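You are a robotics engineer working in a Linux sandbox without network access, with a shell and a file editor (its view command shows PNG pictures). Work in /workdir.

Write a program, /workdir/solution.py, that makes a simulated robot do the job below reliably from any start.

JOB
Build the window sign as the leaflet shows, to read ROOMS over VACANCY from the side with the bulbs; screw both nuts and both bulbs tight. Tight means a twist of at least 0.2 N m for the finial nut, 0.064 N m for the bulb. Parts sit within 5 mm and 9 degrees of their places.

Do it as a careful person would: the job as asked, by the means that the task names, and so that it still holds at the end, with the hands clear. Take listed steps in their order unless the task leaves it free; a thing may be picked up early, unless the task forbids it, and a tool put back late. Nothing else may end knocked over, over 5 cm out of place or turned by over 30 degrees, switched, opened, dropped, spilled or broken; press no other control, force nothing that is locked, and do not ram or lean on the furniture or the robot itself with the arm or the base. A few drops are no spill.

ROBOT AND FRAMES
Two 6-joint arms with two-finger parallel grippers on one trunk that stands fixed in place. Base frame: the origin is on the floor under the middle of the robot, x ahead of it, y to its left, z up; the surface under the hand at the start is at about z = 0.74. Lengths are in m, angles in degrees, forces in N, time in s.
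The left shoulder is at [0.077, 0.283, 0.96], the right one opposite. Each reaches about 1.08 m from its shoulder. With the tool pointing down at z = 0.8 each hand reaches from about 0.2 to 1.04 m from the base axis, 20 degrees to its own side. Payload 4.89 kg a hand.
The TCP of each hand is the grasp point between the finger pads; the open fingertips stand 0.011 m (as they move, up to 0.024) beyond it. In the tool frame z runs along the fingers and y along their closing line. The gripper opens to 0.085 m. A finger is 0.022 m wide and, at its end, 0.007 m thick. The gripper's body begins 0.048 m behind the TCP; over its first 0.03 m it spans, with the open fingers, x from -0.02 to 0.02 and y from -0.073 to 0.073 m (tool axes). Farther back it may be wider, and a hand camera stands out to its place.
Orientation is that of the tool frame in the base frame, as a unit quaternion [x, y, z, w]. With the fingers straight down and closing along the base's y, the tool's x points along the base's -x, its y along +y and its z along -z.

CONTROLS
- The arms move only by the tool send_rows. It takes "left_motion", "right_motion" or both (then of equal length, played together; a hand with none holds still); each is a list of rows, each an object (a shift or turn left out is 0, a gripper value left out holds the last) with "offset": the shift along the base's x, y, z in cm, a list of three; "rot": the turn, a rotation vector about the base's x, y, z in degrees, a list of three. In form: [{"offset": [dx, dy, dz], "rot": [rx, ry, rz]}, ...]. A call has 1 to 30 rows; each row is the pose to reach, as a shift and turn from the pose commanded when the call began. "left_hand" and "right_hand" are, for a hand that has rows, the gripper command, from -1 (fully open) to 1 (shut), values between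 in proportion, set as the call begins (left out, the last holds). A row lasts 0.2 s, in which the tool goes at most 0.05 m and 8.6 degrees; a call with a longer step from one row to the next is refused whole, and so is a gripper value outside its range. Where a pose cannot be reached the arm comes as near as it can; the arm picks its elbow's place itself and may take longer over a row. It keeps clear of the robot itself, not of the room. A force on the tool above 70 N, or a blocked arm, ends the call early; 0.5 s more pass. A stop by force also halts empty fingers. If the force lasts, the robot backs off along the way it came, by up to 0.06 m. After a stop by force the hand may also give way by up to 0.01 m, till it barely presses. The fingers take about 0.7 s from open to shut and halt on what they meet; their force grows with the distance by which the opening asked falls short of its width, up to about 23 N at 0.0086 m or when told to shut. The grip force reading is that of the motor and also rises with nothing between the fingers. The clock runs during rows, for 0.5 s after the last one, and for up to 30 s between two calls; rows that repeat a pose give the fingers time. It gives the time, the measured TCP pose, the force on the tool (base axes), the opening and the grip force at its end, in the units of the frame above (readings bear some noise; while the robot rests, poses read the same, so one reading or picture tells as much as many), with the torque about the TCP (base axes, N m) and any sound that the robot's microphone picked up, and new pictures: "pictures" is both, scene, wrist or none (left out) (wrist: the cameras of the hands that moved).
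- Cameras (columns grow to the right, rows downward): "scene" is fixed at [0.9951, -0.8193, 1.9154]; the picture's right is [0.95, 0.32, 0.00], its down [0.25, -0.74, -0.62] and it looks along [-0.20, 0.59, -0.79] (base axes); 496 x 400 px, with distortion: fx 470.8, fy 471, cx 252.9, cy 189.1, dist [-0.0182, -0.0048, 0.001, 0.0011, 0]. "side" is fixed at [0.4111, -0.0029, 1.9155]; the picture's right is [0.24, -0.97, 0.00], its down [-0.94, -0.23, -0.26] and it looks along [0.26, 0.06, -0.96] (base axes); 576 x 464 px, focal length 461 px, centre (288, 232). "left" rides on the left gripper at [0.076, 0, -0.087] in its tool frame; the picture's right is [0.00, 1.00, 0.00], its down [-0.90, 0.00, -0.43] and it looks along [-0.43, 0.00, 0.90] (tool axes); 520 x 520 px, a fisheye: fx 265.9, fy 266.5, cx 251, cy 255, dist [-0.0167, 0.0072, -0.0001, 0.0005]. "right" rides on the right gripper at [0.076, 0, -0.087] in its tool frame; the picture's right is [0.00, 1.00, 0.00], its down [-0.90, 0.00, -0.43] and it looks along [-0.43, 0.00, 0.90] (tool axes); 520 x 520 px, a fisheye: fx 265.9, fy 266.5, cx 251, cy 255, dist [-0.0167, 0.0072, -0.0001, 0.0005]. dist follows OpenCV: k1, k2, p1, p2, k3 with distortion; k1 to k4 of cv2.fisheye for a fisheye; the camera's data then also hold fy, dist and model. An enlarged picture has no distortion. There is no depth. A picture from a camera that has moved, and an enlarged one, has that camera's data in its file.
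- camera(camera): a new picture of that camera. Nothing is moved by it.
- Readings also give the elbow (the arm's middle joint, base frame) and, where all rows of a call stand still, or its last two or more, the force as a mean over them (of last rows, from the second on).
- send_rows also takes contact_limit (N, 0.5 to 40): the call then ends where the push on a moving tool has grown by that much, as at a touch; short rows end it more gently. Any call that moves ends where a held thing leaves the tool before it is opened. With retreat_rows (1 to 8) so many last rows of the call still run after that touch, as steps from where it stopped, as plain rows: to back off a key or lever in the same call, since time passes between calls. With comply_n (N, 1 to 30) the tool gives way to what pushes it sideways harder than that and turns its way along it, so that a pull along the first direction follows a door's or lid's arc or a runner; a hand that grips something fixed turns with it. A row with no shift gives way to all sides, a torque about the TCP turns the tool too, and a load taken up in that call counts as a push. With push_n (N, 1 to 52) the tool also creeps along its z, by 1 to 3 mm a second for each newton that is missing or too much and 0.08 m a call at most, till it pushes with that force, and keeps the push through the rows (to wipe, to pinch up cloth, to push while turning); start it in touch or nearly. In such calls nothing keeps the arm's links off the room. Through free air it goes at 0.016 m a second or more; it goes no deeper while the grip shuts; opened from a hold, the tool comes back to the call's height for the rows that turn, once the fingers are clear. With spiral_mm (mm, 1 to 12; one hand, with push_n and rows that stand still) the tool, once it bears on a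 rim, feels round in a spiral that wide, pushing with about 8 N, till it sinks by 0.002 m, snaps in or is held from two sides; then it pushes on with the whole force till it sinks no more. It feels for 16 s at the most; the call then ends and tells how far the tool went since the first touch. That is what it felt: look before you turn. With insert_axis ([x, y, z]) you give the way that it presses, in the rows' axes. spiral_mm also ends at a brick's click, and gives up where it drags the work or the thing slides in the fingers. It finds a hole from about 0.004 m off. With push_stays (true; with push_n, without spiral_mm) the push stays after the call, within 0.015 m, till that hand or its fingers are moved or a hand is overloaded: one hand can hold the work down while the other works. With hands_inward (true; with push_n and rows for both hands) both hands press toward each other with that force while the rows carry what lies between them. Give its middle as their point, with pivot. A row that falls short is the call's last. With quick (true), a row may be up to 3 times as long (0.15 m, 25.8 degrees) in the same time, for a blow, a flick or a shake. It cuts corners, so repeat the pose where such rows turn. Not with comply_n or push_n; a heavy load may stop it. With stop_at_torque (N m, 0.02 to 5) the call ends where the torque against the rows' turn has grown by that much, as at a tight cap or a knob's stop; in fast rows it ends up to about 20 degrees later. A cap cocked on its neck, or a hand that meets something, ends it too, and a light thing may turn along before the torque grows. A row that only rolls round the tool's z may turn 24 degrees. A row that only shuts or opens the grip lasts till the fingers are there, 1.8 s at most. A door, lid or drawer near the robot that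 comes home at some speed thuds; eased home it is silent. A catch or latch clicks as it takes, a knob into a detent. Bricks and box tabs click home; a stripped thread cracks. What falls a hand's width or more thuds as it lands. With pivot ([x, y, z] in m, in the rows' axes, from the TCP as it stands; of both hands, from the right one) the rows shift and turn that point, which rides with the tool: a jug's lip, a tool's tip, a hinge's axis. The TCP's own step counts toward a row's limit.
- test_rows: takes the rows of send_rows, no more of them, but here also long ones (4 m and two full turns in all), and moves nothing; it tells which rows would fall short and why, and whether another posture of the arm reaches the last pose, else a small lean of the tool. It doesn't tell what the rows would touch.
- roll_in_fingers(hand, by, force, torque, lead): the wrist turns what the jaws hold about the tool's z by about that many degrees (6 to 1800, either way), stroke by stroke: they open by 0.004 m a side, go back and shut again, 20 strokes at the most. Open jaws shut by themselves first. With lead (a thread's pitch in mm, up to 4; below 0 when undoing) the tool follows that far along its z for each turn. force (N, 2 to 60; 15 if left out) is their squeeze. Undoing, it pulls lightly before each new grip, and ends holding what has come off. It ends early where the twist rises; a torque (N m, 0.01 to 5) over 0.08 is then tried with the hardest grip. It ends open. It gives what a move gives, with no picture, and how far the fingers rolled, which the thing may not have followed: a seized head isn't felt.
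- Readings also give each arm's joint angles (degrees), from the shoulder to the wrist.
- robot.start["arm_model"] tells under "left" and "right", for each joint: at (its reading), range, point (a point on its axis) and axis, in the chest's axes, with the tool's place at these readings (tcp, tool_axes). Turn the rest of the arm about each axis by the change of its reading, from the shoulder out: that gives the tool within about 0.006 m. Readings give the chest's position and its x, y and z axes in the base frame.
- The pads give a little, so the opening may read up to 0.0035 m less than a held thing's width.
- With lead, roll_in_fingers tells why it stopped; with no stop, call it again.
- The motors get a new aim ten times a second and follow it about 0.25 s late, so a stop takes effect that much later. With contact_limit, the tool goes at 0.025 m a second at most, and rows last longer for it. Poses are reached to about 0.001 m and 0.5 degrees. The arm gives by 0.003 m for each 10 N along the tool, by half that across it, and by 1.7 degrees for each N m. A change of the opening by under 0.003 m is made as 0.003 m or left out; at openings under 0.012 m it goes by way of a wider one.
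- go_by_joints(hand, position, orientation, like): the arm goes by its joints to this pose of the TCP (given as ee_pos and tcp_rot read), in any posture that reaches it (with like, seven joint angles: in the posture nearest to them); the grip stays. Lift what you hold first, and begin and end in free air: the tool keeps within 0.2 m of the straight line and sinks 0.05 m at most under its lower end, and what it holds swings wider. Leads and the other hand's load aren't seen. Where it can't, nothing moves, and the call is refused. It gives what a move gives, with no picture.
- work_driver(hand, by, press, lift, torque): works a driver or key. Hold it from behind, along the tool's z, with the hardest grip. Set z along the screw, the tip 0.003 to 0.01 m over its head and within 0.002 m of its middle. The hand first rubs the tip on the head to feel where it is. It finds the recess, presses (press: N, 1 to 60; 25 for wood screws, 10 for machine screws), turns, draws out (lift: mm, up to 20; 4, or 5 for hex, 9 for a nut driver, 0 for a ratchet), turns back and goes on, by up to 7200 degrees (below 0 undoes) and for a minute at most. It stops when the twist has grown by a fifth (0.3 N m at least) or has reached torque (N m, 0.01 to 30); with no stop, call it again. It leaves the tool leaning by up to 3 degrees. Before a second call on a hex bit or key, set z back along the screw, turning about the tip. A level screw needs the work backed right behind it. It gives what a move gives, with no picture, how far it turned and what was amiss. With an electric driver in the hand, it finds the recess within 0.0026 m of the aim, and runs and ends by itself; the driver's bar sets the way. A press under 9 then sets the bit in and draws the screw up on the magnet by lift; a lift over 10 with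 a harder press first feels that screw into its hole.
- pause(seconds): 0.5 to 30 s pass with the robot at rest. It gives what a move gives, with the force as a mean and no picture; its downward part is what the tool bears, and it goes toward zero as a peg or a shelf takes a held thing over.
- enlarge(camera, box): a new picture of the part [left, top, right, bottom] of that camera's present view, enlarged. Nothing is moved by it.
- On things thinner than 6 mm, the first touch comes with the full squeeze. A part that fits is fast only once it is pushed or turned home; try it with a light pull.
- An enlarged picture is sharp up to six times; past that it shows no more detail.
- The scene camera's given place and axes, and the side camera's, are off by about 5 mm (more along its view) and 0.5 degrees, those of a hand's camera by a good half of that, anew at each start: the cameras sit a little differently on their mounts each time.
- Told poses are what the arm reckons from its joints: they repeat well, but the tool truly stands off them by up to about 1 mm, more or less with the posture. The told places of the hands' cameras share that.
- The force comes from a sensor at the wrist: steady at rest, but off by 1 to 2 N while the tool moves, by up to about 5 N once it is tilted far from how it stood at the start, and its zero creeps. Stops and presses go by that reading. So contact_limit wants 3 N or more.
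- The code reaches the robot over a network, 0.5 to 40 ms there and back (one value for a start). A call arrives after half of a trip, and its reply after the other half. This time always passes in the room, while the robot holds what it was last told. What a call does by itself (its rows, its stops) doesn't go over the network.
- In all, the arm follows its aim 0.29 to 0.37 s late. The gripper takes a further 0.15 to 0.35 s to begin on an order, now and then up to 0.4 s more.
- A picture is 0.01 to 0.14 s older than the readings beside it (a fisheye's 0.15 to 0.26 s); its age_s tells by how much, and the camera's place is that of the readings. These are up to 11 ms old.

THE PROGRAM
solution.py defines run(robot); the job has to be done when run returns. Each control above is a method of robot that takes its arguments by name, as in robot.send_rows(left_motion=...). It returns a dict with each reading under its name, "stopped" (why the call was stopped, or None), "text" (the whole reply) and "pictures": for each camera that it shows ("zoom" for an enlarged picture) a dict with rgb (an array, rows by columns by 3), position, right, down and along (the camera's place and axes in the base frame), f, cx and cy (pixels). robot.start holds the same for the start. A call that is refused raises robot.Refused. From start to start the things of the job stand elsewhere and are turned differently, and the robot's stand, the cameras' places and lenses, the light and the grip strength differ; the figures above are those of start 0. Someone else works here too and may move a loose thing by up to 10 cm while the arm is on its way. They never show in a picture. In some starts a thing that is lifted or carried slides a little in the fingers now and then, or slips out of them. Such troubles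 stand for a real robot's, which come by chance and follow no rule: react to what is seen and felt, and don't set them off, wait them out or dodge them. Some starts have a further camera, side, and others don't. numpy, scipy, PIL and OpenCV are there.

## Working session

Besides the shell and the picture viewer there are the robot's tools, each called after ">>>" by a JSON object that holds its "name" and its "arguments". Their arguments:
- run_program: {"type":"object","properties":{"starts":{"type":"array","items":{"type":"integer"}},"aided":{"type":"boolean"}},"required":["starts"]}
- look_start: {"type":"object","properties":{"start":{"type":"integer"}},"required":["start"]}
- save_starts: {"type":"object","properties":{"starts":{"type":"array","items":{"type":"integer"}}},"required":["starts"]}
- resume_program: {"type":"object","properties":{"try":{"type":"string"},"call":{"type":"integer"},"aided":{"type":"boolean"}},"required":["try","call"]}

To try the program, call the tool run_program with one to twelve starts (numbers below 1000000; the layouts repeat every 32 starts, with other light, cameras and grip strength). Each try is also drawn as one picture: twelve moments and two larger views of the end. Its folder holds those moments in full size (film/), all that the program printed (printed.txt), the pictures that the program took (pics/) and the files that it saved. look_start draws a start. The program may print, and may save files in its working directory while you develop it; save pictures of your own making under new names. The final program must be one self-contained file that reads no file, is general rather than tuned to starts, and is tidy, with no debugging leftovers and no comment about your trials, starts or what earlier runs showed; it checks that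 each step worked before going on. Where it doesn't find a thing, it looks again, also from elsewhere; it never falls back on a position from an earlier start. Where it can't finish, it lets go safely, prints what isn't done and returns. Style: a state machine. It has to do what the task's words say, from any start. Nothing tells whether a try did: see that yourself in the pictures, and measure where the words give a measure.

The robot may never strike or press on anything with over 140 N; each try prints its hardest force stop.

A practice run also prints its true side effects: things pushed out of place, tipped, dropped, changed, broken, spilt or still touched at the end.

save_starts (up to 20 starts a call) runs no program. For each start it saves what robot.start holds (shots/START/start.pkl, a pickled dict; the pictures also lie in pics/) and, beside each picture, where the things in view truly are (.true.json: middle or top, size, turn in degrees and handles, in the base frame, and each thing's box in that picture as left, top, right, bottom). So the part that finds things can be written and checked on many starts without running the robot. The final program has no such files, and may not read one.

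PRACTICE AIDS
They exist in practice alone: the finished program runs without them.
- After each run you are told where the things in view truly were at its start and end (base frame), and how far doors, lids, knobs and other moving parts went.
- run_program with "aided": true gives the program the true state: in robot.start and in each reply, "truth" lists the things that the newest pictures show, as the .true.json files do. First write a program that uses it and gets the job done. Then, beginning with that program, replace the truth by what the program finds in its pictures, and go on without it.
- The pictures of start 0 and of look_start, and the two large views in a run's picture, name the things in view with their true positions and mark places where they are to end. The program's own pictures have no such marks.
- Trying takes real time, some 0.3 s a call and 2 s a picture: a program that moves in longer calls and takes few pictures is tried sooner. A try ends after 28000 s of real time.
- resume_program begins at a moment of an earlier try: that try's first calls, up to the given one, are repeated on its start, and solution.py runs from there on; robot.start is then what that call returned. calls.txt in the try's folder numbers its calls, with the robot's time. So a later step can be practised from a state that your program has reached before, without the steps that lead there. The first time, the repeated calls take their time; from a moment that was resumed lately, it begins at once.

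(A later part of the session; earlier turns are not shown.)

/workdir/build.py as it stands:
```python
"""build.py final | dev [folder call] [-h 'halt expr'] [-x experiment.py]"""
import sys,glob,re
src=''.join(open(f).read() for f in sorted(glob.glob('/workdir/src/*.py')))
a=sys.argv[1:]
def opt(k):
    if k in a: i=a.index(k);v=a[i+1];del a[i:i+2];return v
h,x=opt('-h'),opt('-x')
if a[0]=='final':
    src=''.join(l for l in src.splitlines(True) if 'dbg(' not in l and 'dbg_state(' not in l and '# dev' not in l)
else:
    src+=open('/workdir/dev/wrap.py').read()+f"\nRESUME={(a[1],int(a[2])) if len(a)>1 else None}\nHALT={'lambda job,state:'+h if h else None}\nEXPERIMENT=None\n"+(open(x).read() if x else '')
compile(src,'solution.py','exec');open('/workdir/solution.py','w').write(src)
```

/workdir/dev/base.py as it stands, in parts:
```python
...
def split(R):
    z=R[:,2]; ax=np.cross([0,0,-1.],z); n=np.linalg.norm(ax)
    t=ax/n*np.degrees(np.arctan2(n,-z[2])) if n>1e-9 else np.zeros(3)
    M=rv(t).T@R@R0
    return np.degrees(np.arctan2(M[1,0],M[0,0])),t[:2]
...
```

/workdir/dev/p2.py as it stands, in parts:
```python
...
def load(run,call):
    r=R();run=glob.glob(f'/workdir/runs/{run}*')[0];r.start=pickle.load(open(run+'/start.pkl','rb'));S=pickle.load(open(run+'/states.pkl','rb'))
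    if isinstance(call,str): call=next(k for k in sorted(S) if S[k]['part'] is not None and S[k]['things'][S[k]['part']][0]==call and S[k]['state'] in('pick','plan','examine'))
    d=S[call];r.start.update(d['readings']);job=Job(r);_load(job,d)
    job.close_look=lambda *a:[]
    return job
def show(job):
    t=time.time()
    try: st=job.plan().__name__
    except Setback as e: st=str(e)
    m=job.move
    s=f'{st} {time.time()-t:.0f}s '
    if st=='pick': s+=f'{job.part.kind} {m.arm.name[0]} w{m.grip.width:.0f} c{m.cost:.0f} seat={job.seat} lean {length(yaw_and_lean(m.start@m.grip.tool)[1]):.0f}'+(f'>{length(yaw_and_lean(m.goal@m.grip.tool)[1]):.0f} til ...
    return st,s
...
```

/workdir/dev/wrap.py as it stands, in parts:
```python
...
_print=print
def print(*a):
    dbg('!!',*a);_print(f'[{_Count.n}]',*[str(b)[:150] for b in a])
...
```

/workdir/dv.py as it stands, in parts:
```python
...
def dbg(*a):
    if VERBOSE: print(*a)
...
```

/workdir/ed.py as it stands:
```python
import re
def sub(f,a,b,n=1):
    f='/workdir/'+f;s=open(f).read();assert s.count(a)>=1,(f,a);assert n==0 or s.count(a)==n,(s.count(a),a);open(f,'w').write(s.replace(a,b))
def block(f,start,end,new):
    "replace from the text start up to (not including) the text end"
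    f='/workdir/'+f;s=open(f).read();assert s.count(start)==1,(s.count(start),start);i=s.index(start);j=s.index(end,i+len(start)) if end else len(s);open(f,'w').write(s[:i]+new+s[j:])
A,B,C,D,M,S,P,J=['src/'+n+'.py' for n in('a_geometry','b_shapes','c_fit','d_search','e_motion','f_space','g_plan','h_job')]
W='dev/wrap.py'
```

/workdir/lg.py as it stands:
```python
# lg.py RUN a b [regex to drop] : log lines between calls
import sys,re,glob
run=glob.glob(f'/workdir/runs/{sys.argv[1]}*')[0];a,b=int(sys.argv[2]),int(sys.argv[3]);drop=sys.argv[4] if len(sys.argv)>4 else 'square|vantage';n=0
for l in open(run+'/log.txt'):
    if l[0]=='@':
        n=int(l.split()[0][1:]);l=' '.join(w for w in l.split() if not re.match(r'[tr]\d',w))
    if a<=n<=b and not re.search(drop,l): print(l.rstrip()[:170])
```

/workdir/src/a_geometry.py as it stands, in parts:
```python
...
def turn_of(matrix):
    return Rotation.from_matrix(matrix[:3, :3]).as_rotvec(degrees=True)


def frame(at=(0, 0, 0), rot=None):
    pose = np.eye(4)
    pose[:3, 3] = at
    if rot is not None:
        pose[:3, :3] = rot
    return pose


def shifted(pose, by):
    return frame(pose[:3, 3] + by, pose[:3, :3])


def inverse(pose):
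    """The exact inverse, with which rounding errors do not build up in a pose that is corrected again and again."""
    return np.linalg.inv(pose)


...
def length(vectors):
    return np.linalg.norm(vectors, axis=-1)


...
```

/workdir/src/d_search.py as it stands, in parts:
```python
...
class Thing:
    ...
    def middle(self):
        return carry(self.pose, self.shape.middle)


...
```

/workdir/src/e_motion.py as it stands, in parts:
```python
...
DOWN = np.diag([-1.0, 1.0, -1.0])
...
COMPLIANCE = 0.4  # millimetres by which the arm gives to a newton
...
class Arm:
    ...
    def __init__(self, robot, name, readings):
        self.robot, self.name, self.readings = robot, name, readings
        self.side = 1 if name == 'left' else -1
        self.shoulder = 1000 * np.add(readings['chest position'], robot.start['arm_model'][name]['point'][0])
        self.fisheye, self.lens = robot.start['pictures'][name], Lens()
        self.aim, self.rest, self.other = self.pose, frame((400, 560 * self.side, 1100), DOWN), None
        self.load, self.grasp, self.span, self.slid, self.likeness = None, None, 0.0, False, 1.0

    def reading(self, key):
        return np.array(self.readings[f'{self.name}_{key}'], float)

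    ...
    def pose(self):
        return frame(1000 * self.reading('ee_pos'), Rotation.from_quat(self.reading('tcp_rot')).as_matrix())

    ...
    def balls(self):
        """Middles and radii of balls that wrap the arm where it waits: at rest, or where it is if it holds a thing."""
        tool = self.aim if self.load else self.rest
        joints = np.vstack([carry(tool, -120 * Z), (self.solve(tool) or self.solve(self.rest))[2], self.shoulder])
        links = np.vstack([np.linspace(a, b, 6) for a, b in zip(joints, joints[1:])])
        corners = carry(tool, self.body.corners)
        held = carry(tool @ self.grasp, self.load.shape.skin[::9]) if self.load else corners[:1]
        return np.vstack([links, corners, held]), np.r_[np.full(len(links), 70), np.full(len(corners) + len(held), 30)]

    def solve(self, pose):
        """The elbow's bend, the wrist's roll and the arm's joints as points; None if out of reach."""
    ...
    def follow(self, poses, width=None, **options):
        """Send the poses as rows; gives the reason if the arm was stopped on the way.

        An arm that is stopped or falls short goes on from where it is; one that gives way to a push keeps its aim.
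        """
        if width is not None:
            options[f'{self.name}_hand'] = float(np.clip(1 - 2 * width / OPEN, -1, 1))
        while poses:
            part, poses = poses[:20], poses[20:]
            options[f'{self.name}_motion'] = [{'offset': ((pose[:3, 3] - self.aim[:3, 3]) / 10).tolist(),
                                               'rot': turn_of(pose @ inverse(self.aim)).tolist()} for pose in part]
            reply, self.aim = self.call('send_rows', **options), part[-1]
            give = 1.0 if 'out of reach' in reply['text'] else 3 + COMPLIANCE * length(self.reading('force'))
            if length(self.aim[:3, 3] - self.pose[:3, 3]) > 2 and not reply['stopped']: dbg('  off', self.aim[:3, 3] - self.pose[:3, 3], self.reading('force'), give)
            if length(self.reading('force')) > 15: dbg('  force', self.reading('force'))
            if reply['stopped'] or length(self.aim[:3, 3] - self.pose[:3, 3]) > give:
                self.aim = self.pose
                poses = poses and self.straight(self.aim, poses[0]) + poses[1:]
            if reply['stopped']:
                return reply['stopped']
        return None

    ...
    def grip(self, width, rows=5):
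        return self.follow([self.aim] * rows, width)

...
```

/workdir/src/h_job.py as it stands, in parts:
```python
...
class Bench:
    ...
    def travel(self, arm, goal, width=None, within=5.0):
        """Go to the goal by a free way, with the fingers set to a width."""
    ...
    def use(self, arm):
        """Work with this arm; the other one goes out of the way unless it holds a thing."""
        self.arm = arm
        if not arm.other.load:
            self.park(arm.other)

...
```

>>> {"name": "run_program", "arguments": {"starts": [18,48,49,50,51,56,57,24]}}

```text
start 18: the program ran to its end; ended at 1928 s after 735 calls; force stops 0; side effects: none; picture: runs/045_start18/film.png
truly, at the start (base frame, m): sign foot middle [0.776, 0.065, 0.803], turned -86.0 degrees; letter v tile middle [0.842, 0.356, 0.772], turned -93.0 degrees; letter a tile middle [0.894, 0.573, 0.772], turned 76.0 degrees; letter c tile middle [0.852, 0.499, 0.772], turned -54.0 degrees; letter a tile middle [0.665, 0.354, 0.772], turned -96.0 degrees; letter n tile middle [0.51, 0.5, 0.772], turned -110.0 degrees; letter c tile middle [0.488, 0.343, 0.772], turned 41.0 degrees; letter y tile middle [0.653, 0.436, 0.772], turned 143.0 degrees; top rail middle [0.603, 0.034, 0.75], turned 75.0 degrees; rooms board middle [0.894, -0.272, 0.786], turned -81.0 degrees; pillar middle [0.738, -0.233, 0.773], turned -7.0 degrees; pillar middle [0.51, -0.436, 0.773], turned -135.0 degrees; finial nut middle [0.536, -0.218, 0.754], turned 153.0 degrees; bulb middle [0.484, -0.282, 0.752], turned 135.0 degrees; finial nut middle [0.614, -0.253, 0.754], turned 70.0 degrees; bulb middle [0.73, -0.288, 0.752], turned 109.0 degrees
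truly, at the end (base frame, m): sign foot middle [0.776, 0.065, 0.803], turned -86.0 degrees; letter v tile middle [0.785, 0.201, 0.8], turned -86.0 degrees; letter a tile middle [0.789, 0.156, 0.8], turned -86.0 degrees; letter c tile middle [0.792, 0.111, 0.8], turned -86.0 degrees; letter a tile middle [0.794, 0.066, 0.8], turned -86.0 degrees; letter n tile middle [0.798, 0.022, 0.8], turned -86.0 degrees; letter c tile middle [0.801, -0.024, 0.8], turned -86.0 degrees; letter y tile middle [0.804, -0.068, 0.8], turned -86.0 degrees; top rail middle [0.795, 0.066, 0.844], turned 94.0 degrees; rooms board middle [0.795, 0.066, 0.883], turned -86.0 degrees; pillar middle [0.783, 0.248, 0.801], turned -46.0 degrees; pillar middle [0.809, -0.115, 0.801], turned -12.0 degrees; finial nut middle [0.808, -0.115, 0.868], turned 135.0 degrees; bulb middle [0.731, 0.244, 0.794], turned -61.0 degrees; finial nut middle [0.783, 0.248, 0.868], turned 91.0 degrees; bulb middle [0.756, -0.119, 0.794], turned 121.0 degrees
[72] pick: the fingers missed the bulb
[735] The sign is built.
real 1440 calls 735 pics 216

start 48: the program ran to its end; ended at 1858 s after 733 calls; force stops 0; side effects: none; picture: runs/045_start48/film.png
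truly, at the start (base frame, m): sign foot middle [0.723, -0.133, 0.803], turned -90.0 degrees; letter v tile middle [0.836, 0.163, 0.772], turned 102.0 degrees; letter a tile middle [0.795, 0.238, 0.772], turned -143.0 degrees; letter c tile middle [0.598, 0.003, 0.772], turned -135.0 degrees; letter a tile middle [0.602, -0.068, 0.772], turned 130.0 degrees; letter n tile middle [0.825, -0.031, 0.772], turned -107.0 degrees; letter c tile middle [0.66, 0.196, 0.772], turned 126.0 degrees; letter y tile middle [0.476, -0.149, 0.772], turned -68.0 degrees; top rail middle [0.533, -0.121, 0.75], turned -88.0 degrees; rooms board middle [0.816, -0.508, 0.786], turned -63.0 degrees; pillar middle [0.678, -0.539, 0.773], turned -129.0 degrees; pillar middle [0.644, -0.495, 0.773], turned 150.0 degrees; finial nut middle [0.905, -0.316, 0.754], turned -44.0 degrees; bulb middle [0.563, -0.443, 0.752], turned 90.0 degrees; finial nut middle [0.608, -0.305, 0.754], turned -84.0 degrees; bulb middle [0.54, -0.384, 0.752], turned -87.0 degrees
truly, at the end (base frame, m): sign foot middle [0.723, -0.133, 0.803], turned -90.0 degrees; letter v tile middle [0.742, 0.002, 0.8], turned -90.0 degrees; letter a tile middle [0.742, -0.133, 0.8], turned -90.0 degrees; letter c tile middle [0.742, -0.087, 0.8], turned -91.0 degrees; letter a tile middle [0.742, -0.042, 0.8], turned -90.0 degrees; letter n tile middle [0.742, -0.177, 0.8], turned -90.0 degrees; letter c tile middle [0.742, -0.223, 0.8], turned -90.0 degrees; letter y tile middle [0.743, -0.267, 0.8], turned -90.0 degrees; top rail middle [0.743, -0.133, 0.844], turned -90.0 degrees; rooms board middle [0.743, -0.133, 0.883], turned -90.0 degrees; pillar middle [0.744, -0.315, 0.801], turned 165.0 degrees; pillar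 middle [0.742, 0.049, 0.801], turned -98.0 degrees; finial nut middle [0.742, 0.049, 0.868], turned -38.0 degrees; bulb middle [0.69, 0.049, 0.794], turned 145.0 degrees; finial nut middle [0.743, -0.315, 0.868], turned -106.0 degrees; bulb middle [0.691, -0.315, 0.794], turned -168.0 degrees
[733] The sign is built.
real 1339 calls 733 pics 216

start 49: the program ran to its end; ended at 2049 s after 830 calls; force stops 0; side effects: none; picture: runs/045_start49/film.png
truly, at the start (base frame, m): sign foot middle [0.868, 0.06, 0.803], turned -90.0 degrees; letter v tile middle [1.001, 0.272, 0.772], turned 45.0 degrees; letter a tile middle [0.856, 0.561, 0.772], turned 14.0 degrees; letter c tile middle [0.787, 0.441, 0.772], turned -5.0 degrees; letter a tile middle [0.793, 0.344, 0.772], turned -27.0 degrees; letter n tile middle [1.037, 0.33, 0.772], turned 94.0 degrees; letter c tile middle [0.766, 0.187, 0.772], turned 86.0 degrees; letter y tile middle [0.627, 0.238, 0.772], turned 104.0 degrees; top rail middle [0.682, 0.042, 0.75], turned -90.0 degrees; rooms board middle [0.866, -0.31, 0.786], turned -79.0 degrees; pillar middle [0.71, -0.424, 0.773], turned -60.0 degrees; pillar middle [0.777, -0.228, 0.773], turned 7.0 degrees; finial nut middle [0.763, -0.426, 0.754], turned -80.0 degrees; bulb middle [0.764, -0.146, 0.752], turned 112.0 degrees; finial nut middle [0.714, -0.226, 0.754], turned 150.0 degrees; bulb middle [0.721, -0.288, 0.752], turned 89.0 degrees
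truly, at the end (base frame, m): sign foot middle [0.867, 0.06, 0.803], turned -90.0 degrees; letter v tile middle [0.887, 0.195, 0.8], turned -90.0 degrees; letter a tile middle [0.887, 0.06, 0.8], turned -90.0 degrees; letter c tile middle [0.886, -0.03, 0.8], turned -90.0 degrees; letter a tile middle [0.887, 0.149, 0.8], turned -90.0 degrees; letter n tile middle [0.887, 0.015, 0.8], turned -90.0 degrees; letter c tile middle [0.887, 0.105, 0.8], turned -90.0 degrees; letter y tile middle [0.886, -0.075, 0.8], turned -90.0 degrees; top rail middle [0.888, 0.061, 0.844], turned 90.0 degrees; rooms board middle [0.888, 0.061, 0.883], turned -90.0 degrees; pillar middle [0.887, -0.122, 0.801], turned -141.0 degrees; pillar middle [0.886, 0.242, 0.801], turned -35.0 degrees; finial nut middle [0.887, 0.242, 0.868], turned -62.0 degrees; bulb middle [0.835, 0.242, 0.794], turned -89.0 degrees; finial nut middle [0.888, -0.122, 0.868], turned 114.0 degrees; bulb middle [0.836, -0.122, 0.794], turned 126.0 degrees
[557] pick: stopped in row 3 (left hand): the held thing left the tool; the commanded pose is now the measured one
[830] The sign is built.
real 1413 calls 830 pics 238

start 50: the program ran to its end; ended at 1809 s after 699 calls; force stops 0; side effects: none; picture: runs/045_start50/film.png
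truly, at the start (base frame, m): sign foot middle [0.776, 0.065, 0.803], turned -86.0 degrees; letter v tile middle [0.842, 0.356, 0.772], turned -93.0 degrees; letter a tile middle [0.894, 0.573, 0.772], turned 76.0 degrees; letter c tile middle [0.852, 0.499, 0.772], turned -54.0 degrees; letter a tile middle [0.665, 0.354, 0.772], turned -96.0 degrees; letter n tile middle [0.51, 0.5, 0.772], turned -110.0 degrees; letter c tile middle [0.488, 0.343, 0.772], turned 41.0 degrees; letter y tile middle [0.653, 0.436, 0.772], turned 143.0 degrees; top rail middle [0.603, 0.034, 0.75], turned 75.0 degrees; rooms board middle [0.894, -0.272, 0.786], turned -81.0 degrees; pillar middle [0.738, -0.233, 0.773], turned -7.0 degrees; pillar middle [0.51, -0.436, 0.773], turned -135.0 degrees; finial nut middle [0.536, -0.218, 0.754], turned 153.0 degrees; bulb middle [0.484, -0.282, 0.752], turned 135.0 degrees; finial nut middle [0.614, -0.253, 0.754], turned 70.0 degrees; bulb middle [0.73, -0.288, 0.752], turned 109.0 degrees
truly, at the end (base frame, m): sign foot middle [0.775, 0.065, 0.803], turned -86.0 degrees; letter v tile middle [0.784, 0.2, 0.8], turned -86.0 degrees; letter a tile middle [0.788, 0.156, 0.8], turned -86.0 degrees; letter c tile middle [0.791, 0.111, 0.8], turned -86.0 degrees; letter a tile middle [0.795, 0.066, 0.8], turned -86.0 degrees; letter n tile middle [0.798, 0.022, 0.8], turned -86.0 degrees; letter c tile middle [0.8, -0.024, 0.8], turned -86.0 degrees; letter y tile middle [0.804, -0.068, 0.8], turned -86.0 degrees; top rail middle [0.795, 0.067, 0.844], turned 94.0 degrees; rooms board middle [0.795, 0.067, 0.883], turned -86.0 degrees; pillar middle [0.782, 0.248, 0.801], turned -44.0 degrees; pillar middle [0.808, -0.115, 0.801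], turned -22.0 degrees; finial nut middle [0.808, -0.115, 0.868], turned 122.0 degrees; bulb middle [0.73, 0.244, 0.794], turned -70.0 degrees; finial nut middle [0.782, 0.248, 0.868], turned 85.0 degrees; bulb middle [0.756, -0.119, 0.794], turned 123.0 degrees
[699] The sign is built.
real 1338 calls 699 pics 208

start 51: the program ran to its end; ended at 1983 s after 813 calls; force stops 0; side effects: none; picture: runs/045_start51/film.png
truly, at the start (base frame, m): sign foot middle [0.818, -0.14, 0.803], turned -90.0 degrees; letter v tile middle [0.893, 0.353, 0.772], turned -106.0 degrees; letter a tile middle [0.605, -0.122, 0.772], turned 17.0 degrees; letter c tile middle [0.614, 0.15, 0.772], turned -98.0 degrees; letter a tile middle [0.973, 0.214, 0.772], turned -127.0 degrees; letter n tile middle [0.621, -0.066, 0.772], turned 157.0 degrees; letter c tile middle [0.913, -0.182, 0.772], turned 9.0 degrees; letter y tile middle [0.723, 0.115, 0.772], turned -67.0 degrees; top rail middle [0.705, -0.129, 0.75], turned 82.0 degrees; rooms board middle [0.868, -0.485, 0.786], turned -90.0 degrees; pillar middle [0.914, -0.237, 0.773], turned 20.0 degrees; pillar middle [1.033, -0.395, 0.773], turned -78.0 degrees; finial nut middle [0.724, -0.414, 0.754], turned -25.0 degrees; bulb middle [0.767, -0.486, 0.752], turned -56.0 degrees; finial nut middle [0.646, -0.419, 0.754], turned -87.0 degrees; bulb middle [0.66, -0.487, 0.752], turned -70.0 degrees
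truly, at the end (base frame, m): sign foot middle [0.817, -0.14, 0.803], turned -90.0 degrees; letter v tile middle [0.837, -0.005, 0.8], turned -90.0 degrees; letter a tile middle [0.836, -0.14, 0.8], turned -90.0 degrees; letter c tile middle [0.836, -0.095, 0.8], turned -90.0 degrees; letter a tile middle [0.836, -0.051, 0.8], turned -90.0 degrees; letter n tile middle [0.837, -0.185, 0.8], turned -90.0 degrees; letter c tile middle [0.836, -0.231, 0.8], turned -90.0 degrees; letter y tile middle [0.836, -0.275, 0.8], turned -90.0 degrees; top rail middle [0.837, -0.14, 0.844], turned 90.0 degrees; rooms board middle [0.837, -0.141, 0.883], turned -90.0 degrees; pillar middle [0.837, -0.323, 0.801], turned -70.0 degrees; pillar middle [0.837, 0.042, 0.801], turned 11.0 degrees; finial nut middle [0.837, 0.042, 0.868], turned -120.0 degrees; bulb middle [0.785, -0.322, 0.794], turned -66.0 degrees; finial nut middle [0.837, -0.322, 0.868], turned -101.0 degrees; bulb middle [0.785, 0.042, 0.794], turned -136.0 degrees
[557] pick: stopped in row 3 (right hand): the held thing left the tool; the commanded pose is now the measured one
[813] The sign is built.
real 1437 calls 813 pics 238

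start 56: the program ran to its end; ended at 2089 s after 838 calls; force stops 0; side effects: none; picture: runs/045_start56/film.png
truly, at the start (base frame, m): sign foot middle [0.818, 0.01, 0.803], turned -90.0 degrees; letter v tile middle [0.89, 0.312, 0.772], turned 133.0 degrees; letter a tile middle [0.594, 0.301, 0.772], turned -76.0 degrees; letter c tile middle [0.717, 0.424, 0.747], turned 174.0 degrees; letter a tile middle [0.952, 0.231, 0.772], turned -31.0 degrees; letter n tile middle [0.702, 0.222, 0.772], turned -170.0 degrees; letter c tile middle [0.583, 0.411, 0.772], turned 79.0 degrees; letter y tile middle [0.585, 0.176, 0.772], turned -12.0 degrees; top rail middle [0.636, -0.065, 0.75], turned 88.0 degrees; rooms board middle [0.805, -0.379, 0.786], turned -81.0 degrees; pillar middle [1.036, -0.274, 0.773], turned -114.0 degrees; pillar middle [0.716, -0.069, 0.773], turned -34.0 degrees; finial nut middle [0.929, -0.05, 0.754], turned -177.0 degrees; bulb middle [0.63, -0.326, 0.752], turned -9.0 degrees; finial nut middle [0.762, -0.232, 0.754], turned 36.0 degrees; bulb middle [0.68, -0.473, 0.752], turned 49.0 degrees
truly, at the end (base frame, m): sign foot middle [0.818, 0.01, 0.803], turned -90.0 degrees; letter v tile middle [0.838, 0.145, 0.8], turned -90.0 degrees; letter a tile middle [0.837, 0.009, 0.8], turned -90.0 degrees; letter c tile middle [0.838, -0.08, 0.8], turned -90.0 degrees; letter a tile middle [0.837, 0.099, 0.8], turned -90.0 degrees; letter n tile middle [0.838, -0.035, 0.8], turned -90.0 degrees; letter c tile middle [0.838, 0.054, 0.8], turned -90.0 degrees; letter y tile middle [0.837, -0.125, 0.8], turned -91.0 degrees; top rail middle [0.838, 0.01, 0.844], turned 90.0 degrees; rooms board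 middle [0.838, 0.01, 0.883], turned -90.0 degrees; pillar middle [0.839, -0.172, 0.801], turned -53.0 degrees; pillar middle [0.837, 0.192, 0.801], turned 55.0 degrees; finial nut middle [0.838, 0.192, 0.868], turned 123.0 degrees; bulb middle [0.786, 0.192, 0.794], turned -65.0 degrees; finial nut middle [0.838, -0.172, 0.868], turned -54.0 degrees; bulb middle [0.786, -0.172, 0.794], turned 119.0 degrees
[75] pick: the bulb is not where it was
[838] The sign is built.
real 1535 calls 838 pics 239

start 57: the program ran to its end; ended at 1871 s after 764 calls; force stops 0; side effects: none; picture: runs/045_start57/film.png
truly, at the start (base frame, m): sign foot middle [0.679, 0.006, 0.803], turned 111.0 degrees; letter v tile middle [0.861, 0.396, 0.772], turned 148.0 degrees; letter a tile middle [0.458, 0.163, 0.772], turned -113.0 degrees; letter c tile middle [0.662, 0.451, 0.772], turned 6.0 degrees; letter a tile middle [0.491, 0.3, 0.772], turned -169.0 degrees; letter n tile middle [0.505, 0.454, 0.772], turned 136.0 degrees; letter c tile middle [0.813, 0.272, 0.772], turned -157.0 degrees; letter y tile middle [0.679, 0.539, 0.772], turned 162.0 degrees; top rail middle [0.519, 0.028, 0.75], turned -89.0 degrees; rooms board middle [0.894, -0.28, 0.786], turned -84.0 degrees; pillar middle [0.491, -0.209, 0.773], turned 80.0 degrees; pillar middle [0.697, -0.406, 0.773], turned -59.0 degrees; finial nut middle [0.465, -0.091, 0.754], turned -25.0 degrees; bulb middle [0.738, -0.29, 0.752], turned 43.0 degrees; finial nut middle [0.535, -0.313, 0.754], turned 159.0 degrees; bulb middle [0.601, -0.322, 0.752], turned -65.0 degrees
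truly, at the end (base frame, m): sign foot middle [0.679, 0.005, 0.803], turned 111.0 degrees; letter v tile middle [0.709, -0.128, 0.8], turned 111.0 degrees; letter a tile middle [0.693, -0.086, 0.8], turned 111.0 degrees; letter c tile middle [0.628, 0.083, 0.8], turned 111.0 degrees; letter a tile middle [0.661, -0.001, 0.8], turned 111.0 degrees; letter n tile middle [0.645, 0.04, 0.8], turned 111.0 degrees; letter c tile middle [0.677, -0.044, 0.8], turned 111.0 degrees; letter y tile middle [0.612, 0.124, 0.8], turned 111.0 degrees; top rail middle [0.659, -0.001, 0.844], turned -69.0 degrees; rooms board middle [0.659, -0.002, 0.883], turned 111.0 degrees; pillar middle [0.595, 0.168, 0.801], turned 74.0 degrees; pillar middle [0.726, -0.172, 0.801], turned -95.0 degrees; finial nut middle [0.594, 0.168, 0.868], turned -73.0 degrees; bulb middle [0.774, -0.153, 0.794], turned 87.0 degrees; finial nut middle [0.725, -0.172, 0.868], turned 130.0 degrees; bulb middle [0.643, 0.187, 0.794], turned -33.0 degrees
[623] pick: the nut is not where it was
[764] The sign is built.
real 1320 calls 764 pics 226

start 24: the program ran to its end; ended at 2049 s after 788 calls; force stops 0; side effects: none; picture: runs/045_start24/film.png
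truly, at the start (base frame, m): sign foot middle [0.818, 0.01, 0.803], turned -90.0 degrees; letter v tile middle [0.89, 0.312, 0.772], turned 133.0 degrees; letter a tile middle [0.594, 0.301, 0.772], turned -76.0 degrees; letter c tile middle [0.717, 0.424, 0.747], turned 174.0 degrees; letter a tile middle [0.952, 0.231, 0.772], turned -31.0 degrees; letter n tile middle [0.702, 0.222, 0.772], turned -170.0 degrees; letter c tile middle [0.583, 0.411, 0.772], turned 79.0 degrees; letter y tile middle [0.585, 0.176, 0.772], turned -12.0 degrees; top rail middle [0.636, -0.065, 0.75], turned 88.0 degrees; rooms board middle [0.805, -0.379, 0.786], turned -81.0 degrees; pillar middle [1.036, -0.274, 0.773], turned -114.0 degrees; pillar middle [0.716, -0.069, 0.773], turned -34.0 degrees; finial nut middle [0.929, -0.05, 0.754], turned -177.0 degrees; bulb middle [0.63, -0.326, 0.752], turned -9.0 degrees; finial nut middle [0.762, -0.232, 0.754], turned 36.0 degrees; bulb middle [0.68, -0.473, 0.752], turned 49.0 degrees
truly, at the end (base frame, m): sign foot middle [0.818, 0.01, 0.803], turned -90.0 degrees; letter v tile middle [0.837, 0.145, 0.8], turned -90.0 degrees; letter a tile middle [0.838, 0.01, 0.8], turned -90.0 degrees; letter c tile middle [0.837, -0.08, 0.8], turned -90.0 degrees; letter a tile middle [0.837, 0.1, 0.8], turned -90.0 degrees; letter n tile middle [0.838, -0.035, 0.8], turned -90.0 degrees; letter c tile middle [0.837, 0.055, 0.8], turned -90.0 degrees; letter y tile middle [0.837, -0.126, 0.8], turned -90.0 degrees; top rail middle [0.837, 0.01, 0.844], turned 90.0 degrees; rooms board middle [0.837, 0.009, 0.883], turned -90.0 degrees; pillar middle [0.837, 0.192, 0.801], turned -81.0 degrees; pillar middle [0.838, -0.172, 0.801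], turned 34.0 degrees; finial nut middle [0.838, 0.192, 0.868], turned 143.0 degrees; bulb middle [0.786, 0.192, 0.794], turned -78.0 degrees; finial nut middle [0.838, -0.172, 0.868], turned -57.0 degrees; bulb middle [0.786, -0.172, 0.794], turned 118.0 degrees
[657] draw_out: the nut cannot be reached
[788] The sign is built.
real 1497 calls 788 pics 230
```

```bash
cd /workdir && grep -H "  off \|  force \|hidden\|shaded" runs/045*/log.txt | sed 's/runs.045_//; s/.log.txt//' | cut -c1-120 | head -40; python lg.py 045_start18 60 100 | head -30; python lg.py 045_start24 635 690 'square|vantage|sight|regard'| head -40
```

```text
start18:  off [-0.53 -1 -8.49] [-0.2 -0.9 0.4] 1.00
start18:  off [-0.53 -1 -35.59] [-0.3 -1.1 0.6] 1.00
start24:  shaded tile 30
start24:  off [-1.3 0.1 -1.7] [2.7 -0.3 2.8] 4.56
start24:  off [1.2 0.1 -1.6] [-3.7 -0.5 3.6] 5.07
start24:  off [-2.2 0.1 -1.6] [6.9 3.2 3.1] 6.29
start24:  off [2.2 0.1 -1.6] [-6.6 -0.9 3.9] 6.09
start51:  off [2.2 0.9 1.1] [-4.4 -0.2 0.6] 4.78
start51:  off [-1.4 0.2 -1.5] [1.1 -1.1 3.2] 4.42
start51:  off [1.4 1 -1.4] [-7.2 -3.2 5.8] 6.91
start56:  shaded tile 30
start56:  off [1 0.4 -1.7] [-6.4 -1.4 3.9] 6.05
start56:  off [-1.5 -0.1 -1.6] [0.6 -0.5 2.5] 4.05
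start56:  off [1.5 0.6 1.3] [-7.6 -1.5 -1.5] 6.16
start56:  off [-1.2 0.1 -1.6] [-2.3 3.1 -0.6] 4.56
start56:  off [-1.2 0.4 -1.55] [-0.8 0.7 -1.1] 3.61
start56:  off [-1.43 0.52 -1.55] [-0.5 0.8 -1] 3.55
start56:  off [-1.1 0 -1.7] [0.3 1.4 3.2] 4.40
start56:  off [-1.3 -0.2 -1.6] [2.9 2.2 2.8] 4.84
start56:  off [1.8 0 -1.5] [-7.8 0.1 5.4] 6.79
start56:  off [-1.1 -0.1 -1.8] [2.1 -1.8 3] 4.63
start57:  off [-1.1 0.3 -3.56] [1.2 2.3 8.6] 6.59
start57:  off [0.7 0.1 -3.56] [-3.3 2 8.6] 6.77
start57:  off [-2 -0.3 -3.56] [1.8 2.5 7.6] 6.28
start57:  off [1.1 -0.3 -3.56] [-5.4 4.4 8] 7.24
start57:  off [-0.5 0.1 -2.06] [0.2 1.9 4.1] 4.81
start57:  off [-0.3 0.2 -2.06] [-0.8 0.6 0] 3.40
@64 p24 plan bulb
  plan left right bulb 56.08 pick (-142.54,[29.06 -37.93 0]) place [755.24 -119.88 776.25] (-27.99,[-21.13 -39.74 0]) [2.83 0 27.17]
@64 p24 pick bulb
  refit bulb [478.12 -287.21 752.26] [-0.5 -0.71 -0.86] [0.01 -0.01 -0.17] 0.92
  off [-0.53 -1 -8.49] [-0.2 -0.9 0.4] 1.00
  off [-0.53 -1 -35.59] [-0.3 -1.1 0.6] 1.00
  shut 0.00 [-0.3 -1.1 0.3] 18.40
!! pick: the fingers missed the bulb
@72 p25 recover bulb
  gone ()
@84 p29 choose bulb
@84 p29 examine bulb
  refit bulb [723.74 -290.25 752.56] [-0.74 0.51 -0.58] [0.18 -0.86 -0.28] 0.95
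  round 97.08 (-27.85,-29.90,97.43)
@88 p31 plan bulb
  plan right right bulb 55.28 pick (12.12,[6.9 -32.14 0]) place [755.24 -119.88 776.25] (92.01,[-59.98 -2.1 0]) [-3.46 0 28]
@88 p31 pick bulb
  refit bulb [722.99 -289.74 751.98] [0.16 -0.16 -0.1] [0.03 -0.12 -0.01] 0.96
  shut 24.40 [-0.5 0.5 -0.7] 22.40
  regard [0.36 0.24 0.46] [0.01 0.21 0.02] 0.92 0.92 24.40
@96 p33 deliver bulb
@96 p33 approach bulb
  regard [-0.03 0.02 0.03] [0.01 0.13 0.02] 0.93 0.93 24.40
  sight foot [0.78 0.23 0.14] 0.14 0.92 739.34
@652 p195 choose nut
@652 p195 examine nut
  refit nut [929.57 -49.66 754.28] [0.68 -1.67 0.12] [0 0 -0.01] 0.83
  round 57.64 (-19.28,-19.26,56.24)
@657 p197 plan nut
  note plan B None 0.00
@657 p197 draw_out nut
!! draw_out: the nut cannot be reached
@657 p197 recover nut
  gone ()
@665 p201 choose nut
@665 p201 examine nut
  refit nut [930.25 -51.34 754.4] [0.16 0.45 0.01] [0 0 -0.03] 0.81
  round 58.01 (-8.44,-8.48,61.42)
@669 p203 plan nut
  plan right left nut 75.32 pick (-88.47,[29.99 0.8 -0]) place [837.73 191.67 860.36] (-113.38,[27.53 -11.91 0]) [0 0 7]
@669 p203 pick nut
  refit nut [930.41 -50.89 754.41] [-0.86 1.31 0.03] [-0 -0 -0.02] 0.98
  shut 26.80 [-0.4 -0.5 0.8] 29.60
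@678 p205 deliver nut
@678 p205 approach nut
@682 p207 insert nut
  peck 0 [-0.4 0.04 -13.65] [-0.15 -0.09 -0.01]
  lowered 1.81 [0.09 0.47] [-0.11 -0.01 -0.07] [-0.5 -0.5 1.3] [0.03 -0.08 0.03]
  off [-1.3 0.1 -1.7] [2.7 -0.3 2.8] 4.56
  off [1.2 0.1 -1.6] [-3.7 -0.5 3.6] 5.07
  off [-2.2 0.1 -1.6] [6.9 3.2 3.1] 6.29
  off [2.2 0.1 -1.6] [-6.6 -0.9 3.9] 6.09
  height 1.69
```

```bash
cd /workdir && sed -n 62,181p src/g_plan.py; cd dev; cat > t11.py <<'EOF'
from p2 import *
job=load('045_start18',64);st=pickle.load(open('/workdir/runs/045_start18/start.pkl','rb'))
m=st['arm_model']['left'];print({k:np.round(v,2).tolist() for k,v in m.items() if k in('at','range')})
S=pickle.load(open('/workdir/runs/045_start18/states.pkl','rb'));r=S[72]['readings'];print(r['left_joint angles'],r['left_ee_pos'],r['left_elbow'],r['right_ee_pos'],r['right_elbow']);print(r['text'][:600])
mv=job.move;tool=mv.start@mv.grip.tool;print(mv.arm.solve(tool))
EOF
python t11.py
```

```text
        poses = [spun(pose, shape, (heading(pose[2]) + spin) * Z) for spin in range(0, 360, 15)]
    if kind in ('pillar', 'rail'):
        poses += [spun(one, shape, 180 * (X if kind == 'pillar' else Z)) for one in poses]
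    return np.array(poses)


class Holds:
    """What it costs an arm to have each of some grips on a thing at a pose, and to rise from there.

    A grip that has been taken is never quite as planned, so its margins are cut by some slack.
    """

    def __init__(self, arm, kind, pose, options, space, rise=HOVER, slack=0.0):
        self.arm, self.options, self.space, self.rise, self.slack, self.known = arm, options, space, rise, slack, {}
        self.poses = twins(kind, pose)
        self.tools = self.poses[None] @ np.array([grip.tool for grip in options])[:, None]
        x_up, y_up, z_up, height = np.moveaxis(self.tools[..., 2, :], -1, 0)
        widths = np.array([[grip.width] for grip in options])
        tips = height + tip_reach(widths) * z_up - 11 * np.abs(x_up) - (widths / 2 + 7) * np.abs(y_up)
        lean = np.degrees(np.arccos(np.clip(-z_up, -1, 1)))
        self.bounds = 0.3 * lean + 0.004 * lean ** 2 + 60 * np.abs(y_up) + 12 * np.maximum(-x_up, 0)
        self.bounds[(lean > 63 + slack) | (tips + slack < TABLE + 1.4) | (np.abs(y_up) > 0.72)] = np.inf

    def strain(self, tool, width):
        """The added cost of a tool pose that is near the end of the arm's reach or near other things."""
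        postures = [self.arm.solve(shifted(tool, rise * Z)) for rise in (0, self.rise)]
        if None in postures:
            return np.inf
        room = self.space.room(self.arm, tool, closing_hand(round(width)), TABLE - 15)
        lowest = carry(tool, open_hand(width).corners[16:])[:, 2].min()
        if min(room - HAND_ROOM, lowest - TABLE - 3) < -self.slack:
            return np.inf
        bend, roll = min(posture[0] for posture in postures), abs(postures[0][1])
        return 3 * max(14 - room, 0) + max(30 - bend, 0) + 0.02 * roll + max(roll - 150, 0)

    def best(self, index):
        """The least cost of a grip, and the twin of the pose for which it has that cost."""
        if index not in self.known:
            best = (np.inf, None)
            for twin in np.argsort(self.bounds[index]):
                if self.bounds[index, twin] >= best[0]:
                    break
                cost = self.bounds[index, twin] + self.strain(self.tools[index, twin], self.options[index].width)
                best = min(best, (cost, self.poses[twin]), key=lambda option: option[0])
            self.known[index] = best
        return self.known[index]


def cheapest(moves):
    return min((move for move in moves if move), key=lambda move: move.cost, default=None)


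def best_move(start, goal):
    """The cheapest way for one arm to take a thing from one set of holds to another, or None."""
    extra = np.array([grip.cost for grip in start.options])
    bounds, best = start.bounds.min(1) + goal.bounds.min(1) + extra, None
    for index in np.argsort(bounds):
        if bounds[index] >= (best.cost if best else np.inf):
            break
        if start.best(index)[0] < np.inf and goal.best(index)[0] < np.inf:
            (taking, taken), (leaving, left) = start.best(index), goal.best(index)
            best = cheapest([best, Move(taking + leaving + extra[index], start.arm, taken, start.options[index], left)])
    return best


def exchange(giver, grip, kind, space):
    """A pose in the air at which the other hand can take a part by a more upright grip, with that grip; or None."""
    def overturn(grip):
        return angle(grip.tool[:3, 2], -Z)

    held = open_hand(grip.width).moved(grip.tool)
    for other in sorted(grips(kind), key=lambda other: overturn(other) + other.cost):
        one, two = grip.tool[:3, 2], other.tool[:3, 2]
        hand = open_hand(other.width).moved(other.tool)
        if (overturn(other) > overturn(grip) - 40 or not 60 < angle(one, two) < 110
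                or min(hand.distance(held.corners).min(), held.distance(hand.corners).min()) < 5):
            continue
        down, across = unit(one + two), giver.side * unit(two - one)
        for yaw, x in itertools.product((0, 25, -25), (620, 540, 700)):
            rotation = turn(yaw * Z) @ np.array([np.cross(down, across), across, -down])
            pose = frame((x, 0, TABLE + 290) - rotation @ SHAPES[kind].middle, rotation)
            if all(space.room(arm, pose @ each.tool @ frame(-back * Z), open_hand(each.width), space.floor) > 10
                   for arm, each in ((giver, grip), (giver.other, other)) for back in (0, STAND_OFF)):
                return pose, other
    return None


def on_table(kind, pose, table):
    hull = carry(pose, SHAPES[kind].hull)[:, :2]
    return (hull > table[0] + 35).all() and (hull < table[1]).all()


def free_poses(rest, kind, space, table, near):
    """Poses of a thing that rests so on clear parts of the table, the clearest and nearest first."""
    shape = SHAPES[kind]
    spots = grid(np.arange(table[0][0] + 100, 860, 15), np.arange(-480, 481, 15), [TABLE + 8])
    merit = np.minimum(space.solids.distance(spots), 90) - 0.04 * length(spots - near) - 0.03 * np.abs(spots[:, 1])
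    for _ in range(8):
        spot = spots[merit.argmax()]
        merit[length(spots - spot) < 70] = -np.inf
        for yaw in yaw_steps(shape, rest, 1e-3 + length(carry(rest, shape.hull)[:, :2]).max() * np.pi / 5.9):
            pose = frame(spot * (1, 1, 0), turn(yaw * Z)) @ rest
            if on_table(kind, pose, table) and space.gap(shape.solids, pose) > 20:
                yield pose


def turning_room(arm, point, width, space):
    """The widest range of yaws, highest first, through which the upright hand can turn with its TCP at a point."""
    runs = [[]]
    for yaw in range(360, -360, -10):
        tool = frame(point, tool_rotation(yaw))
        posture = arm.solve(shifted(tool, HOVER * Z))
        free = posture and abs(posture[1]) < 160 and space.room(arm, tool, open_hand(width)) > 3
        if not free or len(runs[-1]) == 15:
            runs.append([])
        if free:
            runs[-1].append(yaw)
    return max(runs, key=len)


{'at': [-5.47, 7.91, 0.0, 104.55, 112.44, 89.99, -5.51], 'range': [[-170.0, 170.0], [-95.0, 112.0], [0.0, 0.0], [2.0, 164.0], [-66.0, 273.0], [-170.0, 170.0], [-175.0, 175.0]]}
[63.3, 67.1, 0.0, 44.2, 99.8, 136.8, -74.2] [0.4678, -0.2948, 0.8007] [0.23, 0.067, 1.1252] [0.4001, -0.56, 1.0996] [-0.0429, -0.312, 1.3582]
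time_s: 198.5
left_ee_pos: [0.4678, -0.2948, 0.8007]
left_tcp_rot: [0.865, 0.295, 0.384, -0.129]
left_force: [-0.3, -1.2, 0.2]
left_mean force: [-0.28, -1.15, 0.31]
left_moment: [0.11, 0.02, 0.14]
left_gripper_width: 0.0389
left_grasp_force: 0.0
left_joint angles: [63.3, 67.1, 0.0, 44.2, 99.8, 136.8, -74.2]
left_elbow: [0.23, 0.067, 1.1252]
right_ee_pos: [0.4001, -0.56, 1.0996]
right_tcp_rot: [0.002, 1.0, 0.001, -0.001]
right_force: [0.8, -0.4, -0.9]
right_mean force: [0.75, -0.29, -0.89]
right_moment: [0.07, 0.12, 0.02]
right_gripper_width: 0.0852
right_grasp_force: 0.0
right_joint angles: [-
(np.float64(43.993298068351926), np.float64(-74.29289020600153), array([[ 325.54, -404.13,  928.6 ],
       [ 281.43, -316.65,  948.64],
       [ 401.08, -256.31,  948.64],
       [ 239.57,   63.98, 1106.73]]))
```

```bash
cd /workdir && python lg.py 042_start19 755 800 'square|vantage|sight|regard|gauge'| head -30; grep -l "fell short" runs/0[34]*/log.txt; cat > dev/x_reach.py <<'EOF'
def EXPERIMENT(job,state):
    mv=job.move;arm=mv.arm;tool=mv.start@mv.grip.tool
    job.use(arm);job.travel(arm,shifted(tool,60*Z))
    def test(pose):
        r=arm.robot.test_rows(left_motion=[{'offset':((pose[:3,3]-arm.aim[:3,3])/10).tolist(),'rot':turn_of(pose@inverse(arm.aim)).tolist()}])
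        _print({k:str(v)[:420] for k,v in r.items() if k=='text'},list(r))
    test(tool);test(shifted(tool,(40,0,0)));test(shifted(tool,(0,60,0)))
EOF
python build.py dev 045_start18 64 -x dev/x_reach.py
```

```text
@759 p221 recover board
  gone ()
  found board [882.56 -484.09 785.99] [-0 0 90.19] 0.60
@771 p225 choose board
@771 p225 examine board
  refit board [882.56 -484.09 785.99] [2.09 -0.6 -0.03] [0 0 0.32] 0.47
  found board [878.71 -484.48 784.12] [16.81 16.37 88.95] 0.93
  round 343.17 (-207.78,-206.04,344.21)
  board side -0.29 0.99
@781 p230 plan board
  plan right board 78.25 pick (95.79,[-30.37 19.12 0]) place [835.86 -137.64 844.57] (90.01,[-29.99 -0 0]) [4 0 47.07]
@781 p230 pick board
!! pick: the hand fell short
@783 p230 recover board
  gone ()
@796 p234 choose board
@796 p234 examine board
  refit board [878.71 -484.48 784.12] [0.8 -0.13 -0.61] [-0.34 0.6 -0.11] 0.96
  round 193.30 (-149.50,-149.43,196.35)
  board side 0.33 1.13
runs/042_start19/log.txt
```

>>> {"name": "resume_program", "arguments": {"try": "045_start18", "call": 64}}

```text
start 18: the program ran to its end; ended at 191 s after 6 calls; force stops 0; side effects: none; picture: runs/046_start18/film.png
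truly, at the start (base frame, m): sign foot middle [0.776, 0.065, 0.803], turned -86.0 degrees; letter v tile middle [0.842, 0.356, 0.772], turned -93.0 degrees; letter a tile middle [0.894, 0.573, 0.772], turned 76.0 degrees; letter c tile middle [0.852, 0.499, 0.772], turned -54.0 degrees; letter a tile middle [0.665, 0.354, 0.772], turned -96.0 degrees; letter n tile middle [0.51, 0.5, 0.772], turned -110.0 degrees; letter c tile middle [0.488, 0.343, 0.772], turned 41.0 degrees; letter y tile middle [0.653, 0.436, 0.772], turned 143.0 degrees; top rail middle [0.603, 0.034, 0.75], turned 75.0 degrees; rooms board middle [0.894, -0.272, 0.786], turned -81.0 degrees; pillar middle [0.738, -0.233, 0.773], turned -7.0 degrees; pillar middle [0.51, -0.436, 0.773], turned -135.0 degrees; finial nut middle [0.536, -0.218, 0.754], turned 153.0 degrees; bulb middle [0.484, -0.282, 0.752], turned 135.0 degrees; finial nut middle [0.614, -0.253, 0.754], turned 70.0 degrees; bulb middle [0.73, -0.288, 0.752], turned 109.0 degrees
truly, at the end (base frame, m): sign foot middle [0.776, 0.065, 0.803], turned -86.0 degrees; letter v tile middle [0.842, 0.356, 0.772], turned -93.0 degrees; letter a tile middle [0.894, 0.573, 0.772], turned 76.0 degrees; letter c tile middle [0.852, 0.499, 0.772], turned -54.0 degrees; letter a tile middle [0.665, 0.354, 0.772], turned -96.0 degrees; letter n tile middle [0.51, 0.5, 0.772], turned -110.0 degrees; letter c tile middle [0.488, 0.343, 0.772], turned 41.0 degrees; letter y tile middle [0.653, 0.436, 0.772], turned 143.0 degrees; top rail middle [0.603, 0.034, 0.75], turned 75.0 degrees; rooms board middle [0.894, -0.272, 0.786], turned -81.0 degrees; pillar middle [0.738, -0.233, 0.773], turned -7.0 degrees; pillar middle [0.51, -0.436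, 0.773], turned -135.0 degrees; finial nut middle [0.536, -0.218, 0.754], turned 153.0 degrees; bulb middle [0.484, -0.282, 0.752], turned 135.0 degrees; finial nut middle [0.614, -0.253, 0.754], turned 70.0 degrees; bulb middle [0.73, -0.288, 0.752], turned 109.0 degrees
{'text': 'left hand would fall short: row 1 (row 1: the arm would meet the other arm; short by 0.031 m and 0.0 degrees; no clear posture reaches the last pose from here; it does with the tool turned by [-12.0, 4.0, -8.0] degrees about the base axes)'} ['stopped', 'text', 'left hand would fall short', 'pictures']
{'text': 'every row is in reach'} ['stopped', 'text', 'every row is in reach', 'pictures']
{'text': 'every row is in reach'} ['stopped', 'text', 'every row is in reach', 'pictures']
[70] done ['left bulb', 'right bulb', 'tile V', 'tile A', 'tile C', 'tile A', 'tile N', 'tile C', 'tile Y', 'left pillar', 'right pillar', 'rail', 'left nut', '
real 59 calls 70 pics 24
```

```bash
cd /workdir && python - <<'EOF'
from ed import *
sub(M,"""        return np.vstack([links, corners, held]), np.r_[np.full(len(links), 70), np.full(len(corners) + len(held), 30)]
""","""        radii = np.r_[np.full(len(links) - 1, 70), 150, np.full(len(corners) + len(held), 30)]
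        return np.vstack([links, corners, held]), radii

    def has_missed(self, tool):
        \"\"\"Whether the arm has fallen short of a pose like this one.\"\"\"
        return any(length((tool - miss)[:3, 3]) < 70 and length(turn_of(tool @ inverse(miss))) < 12
                   for miss in self.misses)
""")
sub(M,"self.aim, self.rest, self.other = self.pose, frame((400, 560 * self.side, 1100), DOWN), None\n","self.aim, self.rest, self.other, self.misses = self.pose, frame((400, 560 * self.side, 1100), DOWN), None, []\n")
block(M,"            give = 1.0 if","                self.aim = self.pose","""            short, gap = 'out of reach' in reply['text'], length((self.aim - self.pose)[:3, 3])
            if short and gap > 3:
                self.misses.append(self.aim)
            if gap > 2 and short: dbg('  off', self.aim[:3, 3] - self.pose[:3, 3], [l[:250] for l in reply['text'].split('\\n') if 'out of reach' in l])
            if length(self.reading('force')) > 15: dbg('  force', self.reading('force'))
            if reply['stopped'] or gap > (1 if short else 3 + COMPLIANCE * length(self.reading('force'))):
""")
sub(P,"        return 3 * max(14 - room, 0) + max(30 - bend, 0) + 0.02 * roll + max(roll - 150, 0)\n","        return (3 * max(14 - room, 0) + max(30 - bend, 0) + 0.02 * roll + max(roll - 150, 0)\n                + 150 * self.arm.has_missed(tool))\n")
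EOF
cd dev; cat > t11.py <<'EOF'
from p2 import *
job=load('045_start18',64);print(show(job)[1])
rng=np.random.default_rng(0)
for k in range(10):
    job=load('045_start24',657);d=rng.uniform(-2.5,2.5,3)*(1,1,0);job.part.pose=shifted(job.part.pose,d+(0,1,0));print(job.part.middle.round(1),show(job)[1])
EOF
python t11.py;  cd ..; python lg.py 042_start19 796 830 'square|vantage|sight|regard|gauge'| head -12
```

```text
pick 1s bulb l w25 c56 seat=right bulb lean 48>45 tilt>0
[930.9 -51.5 754.4] draw_out 3s 
[927.8 -48.8 754.4] draw_out 3s 
[930.8 -49.2 754.4] draw_out 3s 
[932.4 -48.8 754.4] pick 6s nut r w27 c69 seat=None lean 15>15 tilt>0
[932.  -52.7 754.4] pick 6s nut r w27 c69 seat=None lean 15>15 tilt>0
[928.6 -48.5 754.4] draw_out 3s 
[929.3 -50.7 754.4] draw_out 3s 
[928.4 -49.5 754.4] draw_out 3s 
[930.8 -50.9 754.4] draw_out 2s 
[932.7 -49.4 754.4] pick 6s nut r w27 c69 seat=None lean 15>15 tilt>0
@796 p234 choose board
@796 p234 examine board
  refit board [878.71 -484.48 784.12] [0.8 -0.13 -0.61] [-0.34 0.6 -0.11] 0.96
  round 193.30 (-149.50,-149.43,196.35)
  board side 0.33 1.13
@801 p236 plan board
  plan right None 80.43 pick (98.99,[-45.91 17.09 0]) place [710 -420 740] (-0.00,[0 45 -0]) [5.66 0 48.34]
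@801 p236 pick board
  refit board [879.51 -484.6 783.5] [-0.4 -0.59 1.29] [0.02 -3.25 0.11] 0.80
  shut 7.90 [-2 1 0.6] 29.20
@810 p238 deliver board
@810 p238 set_down board
```

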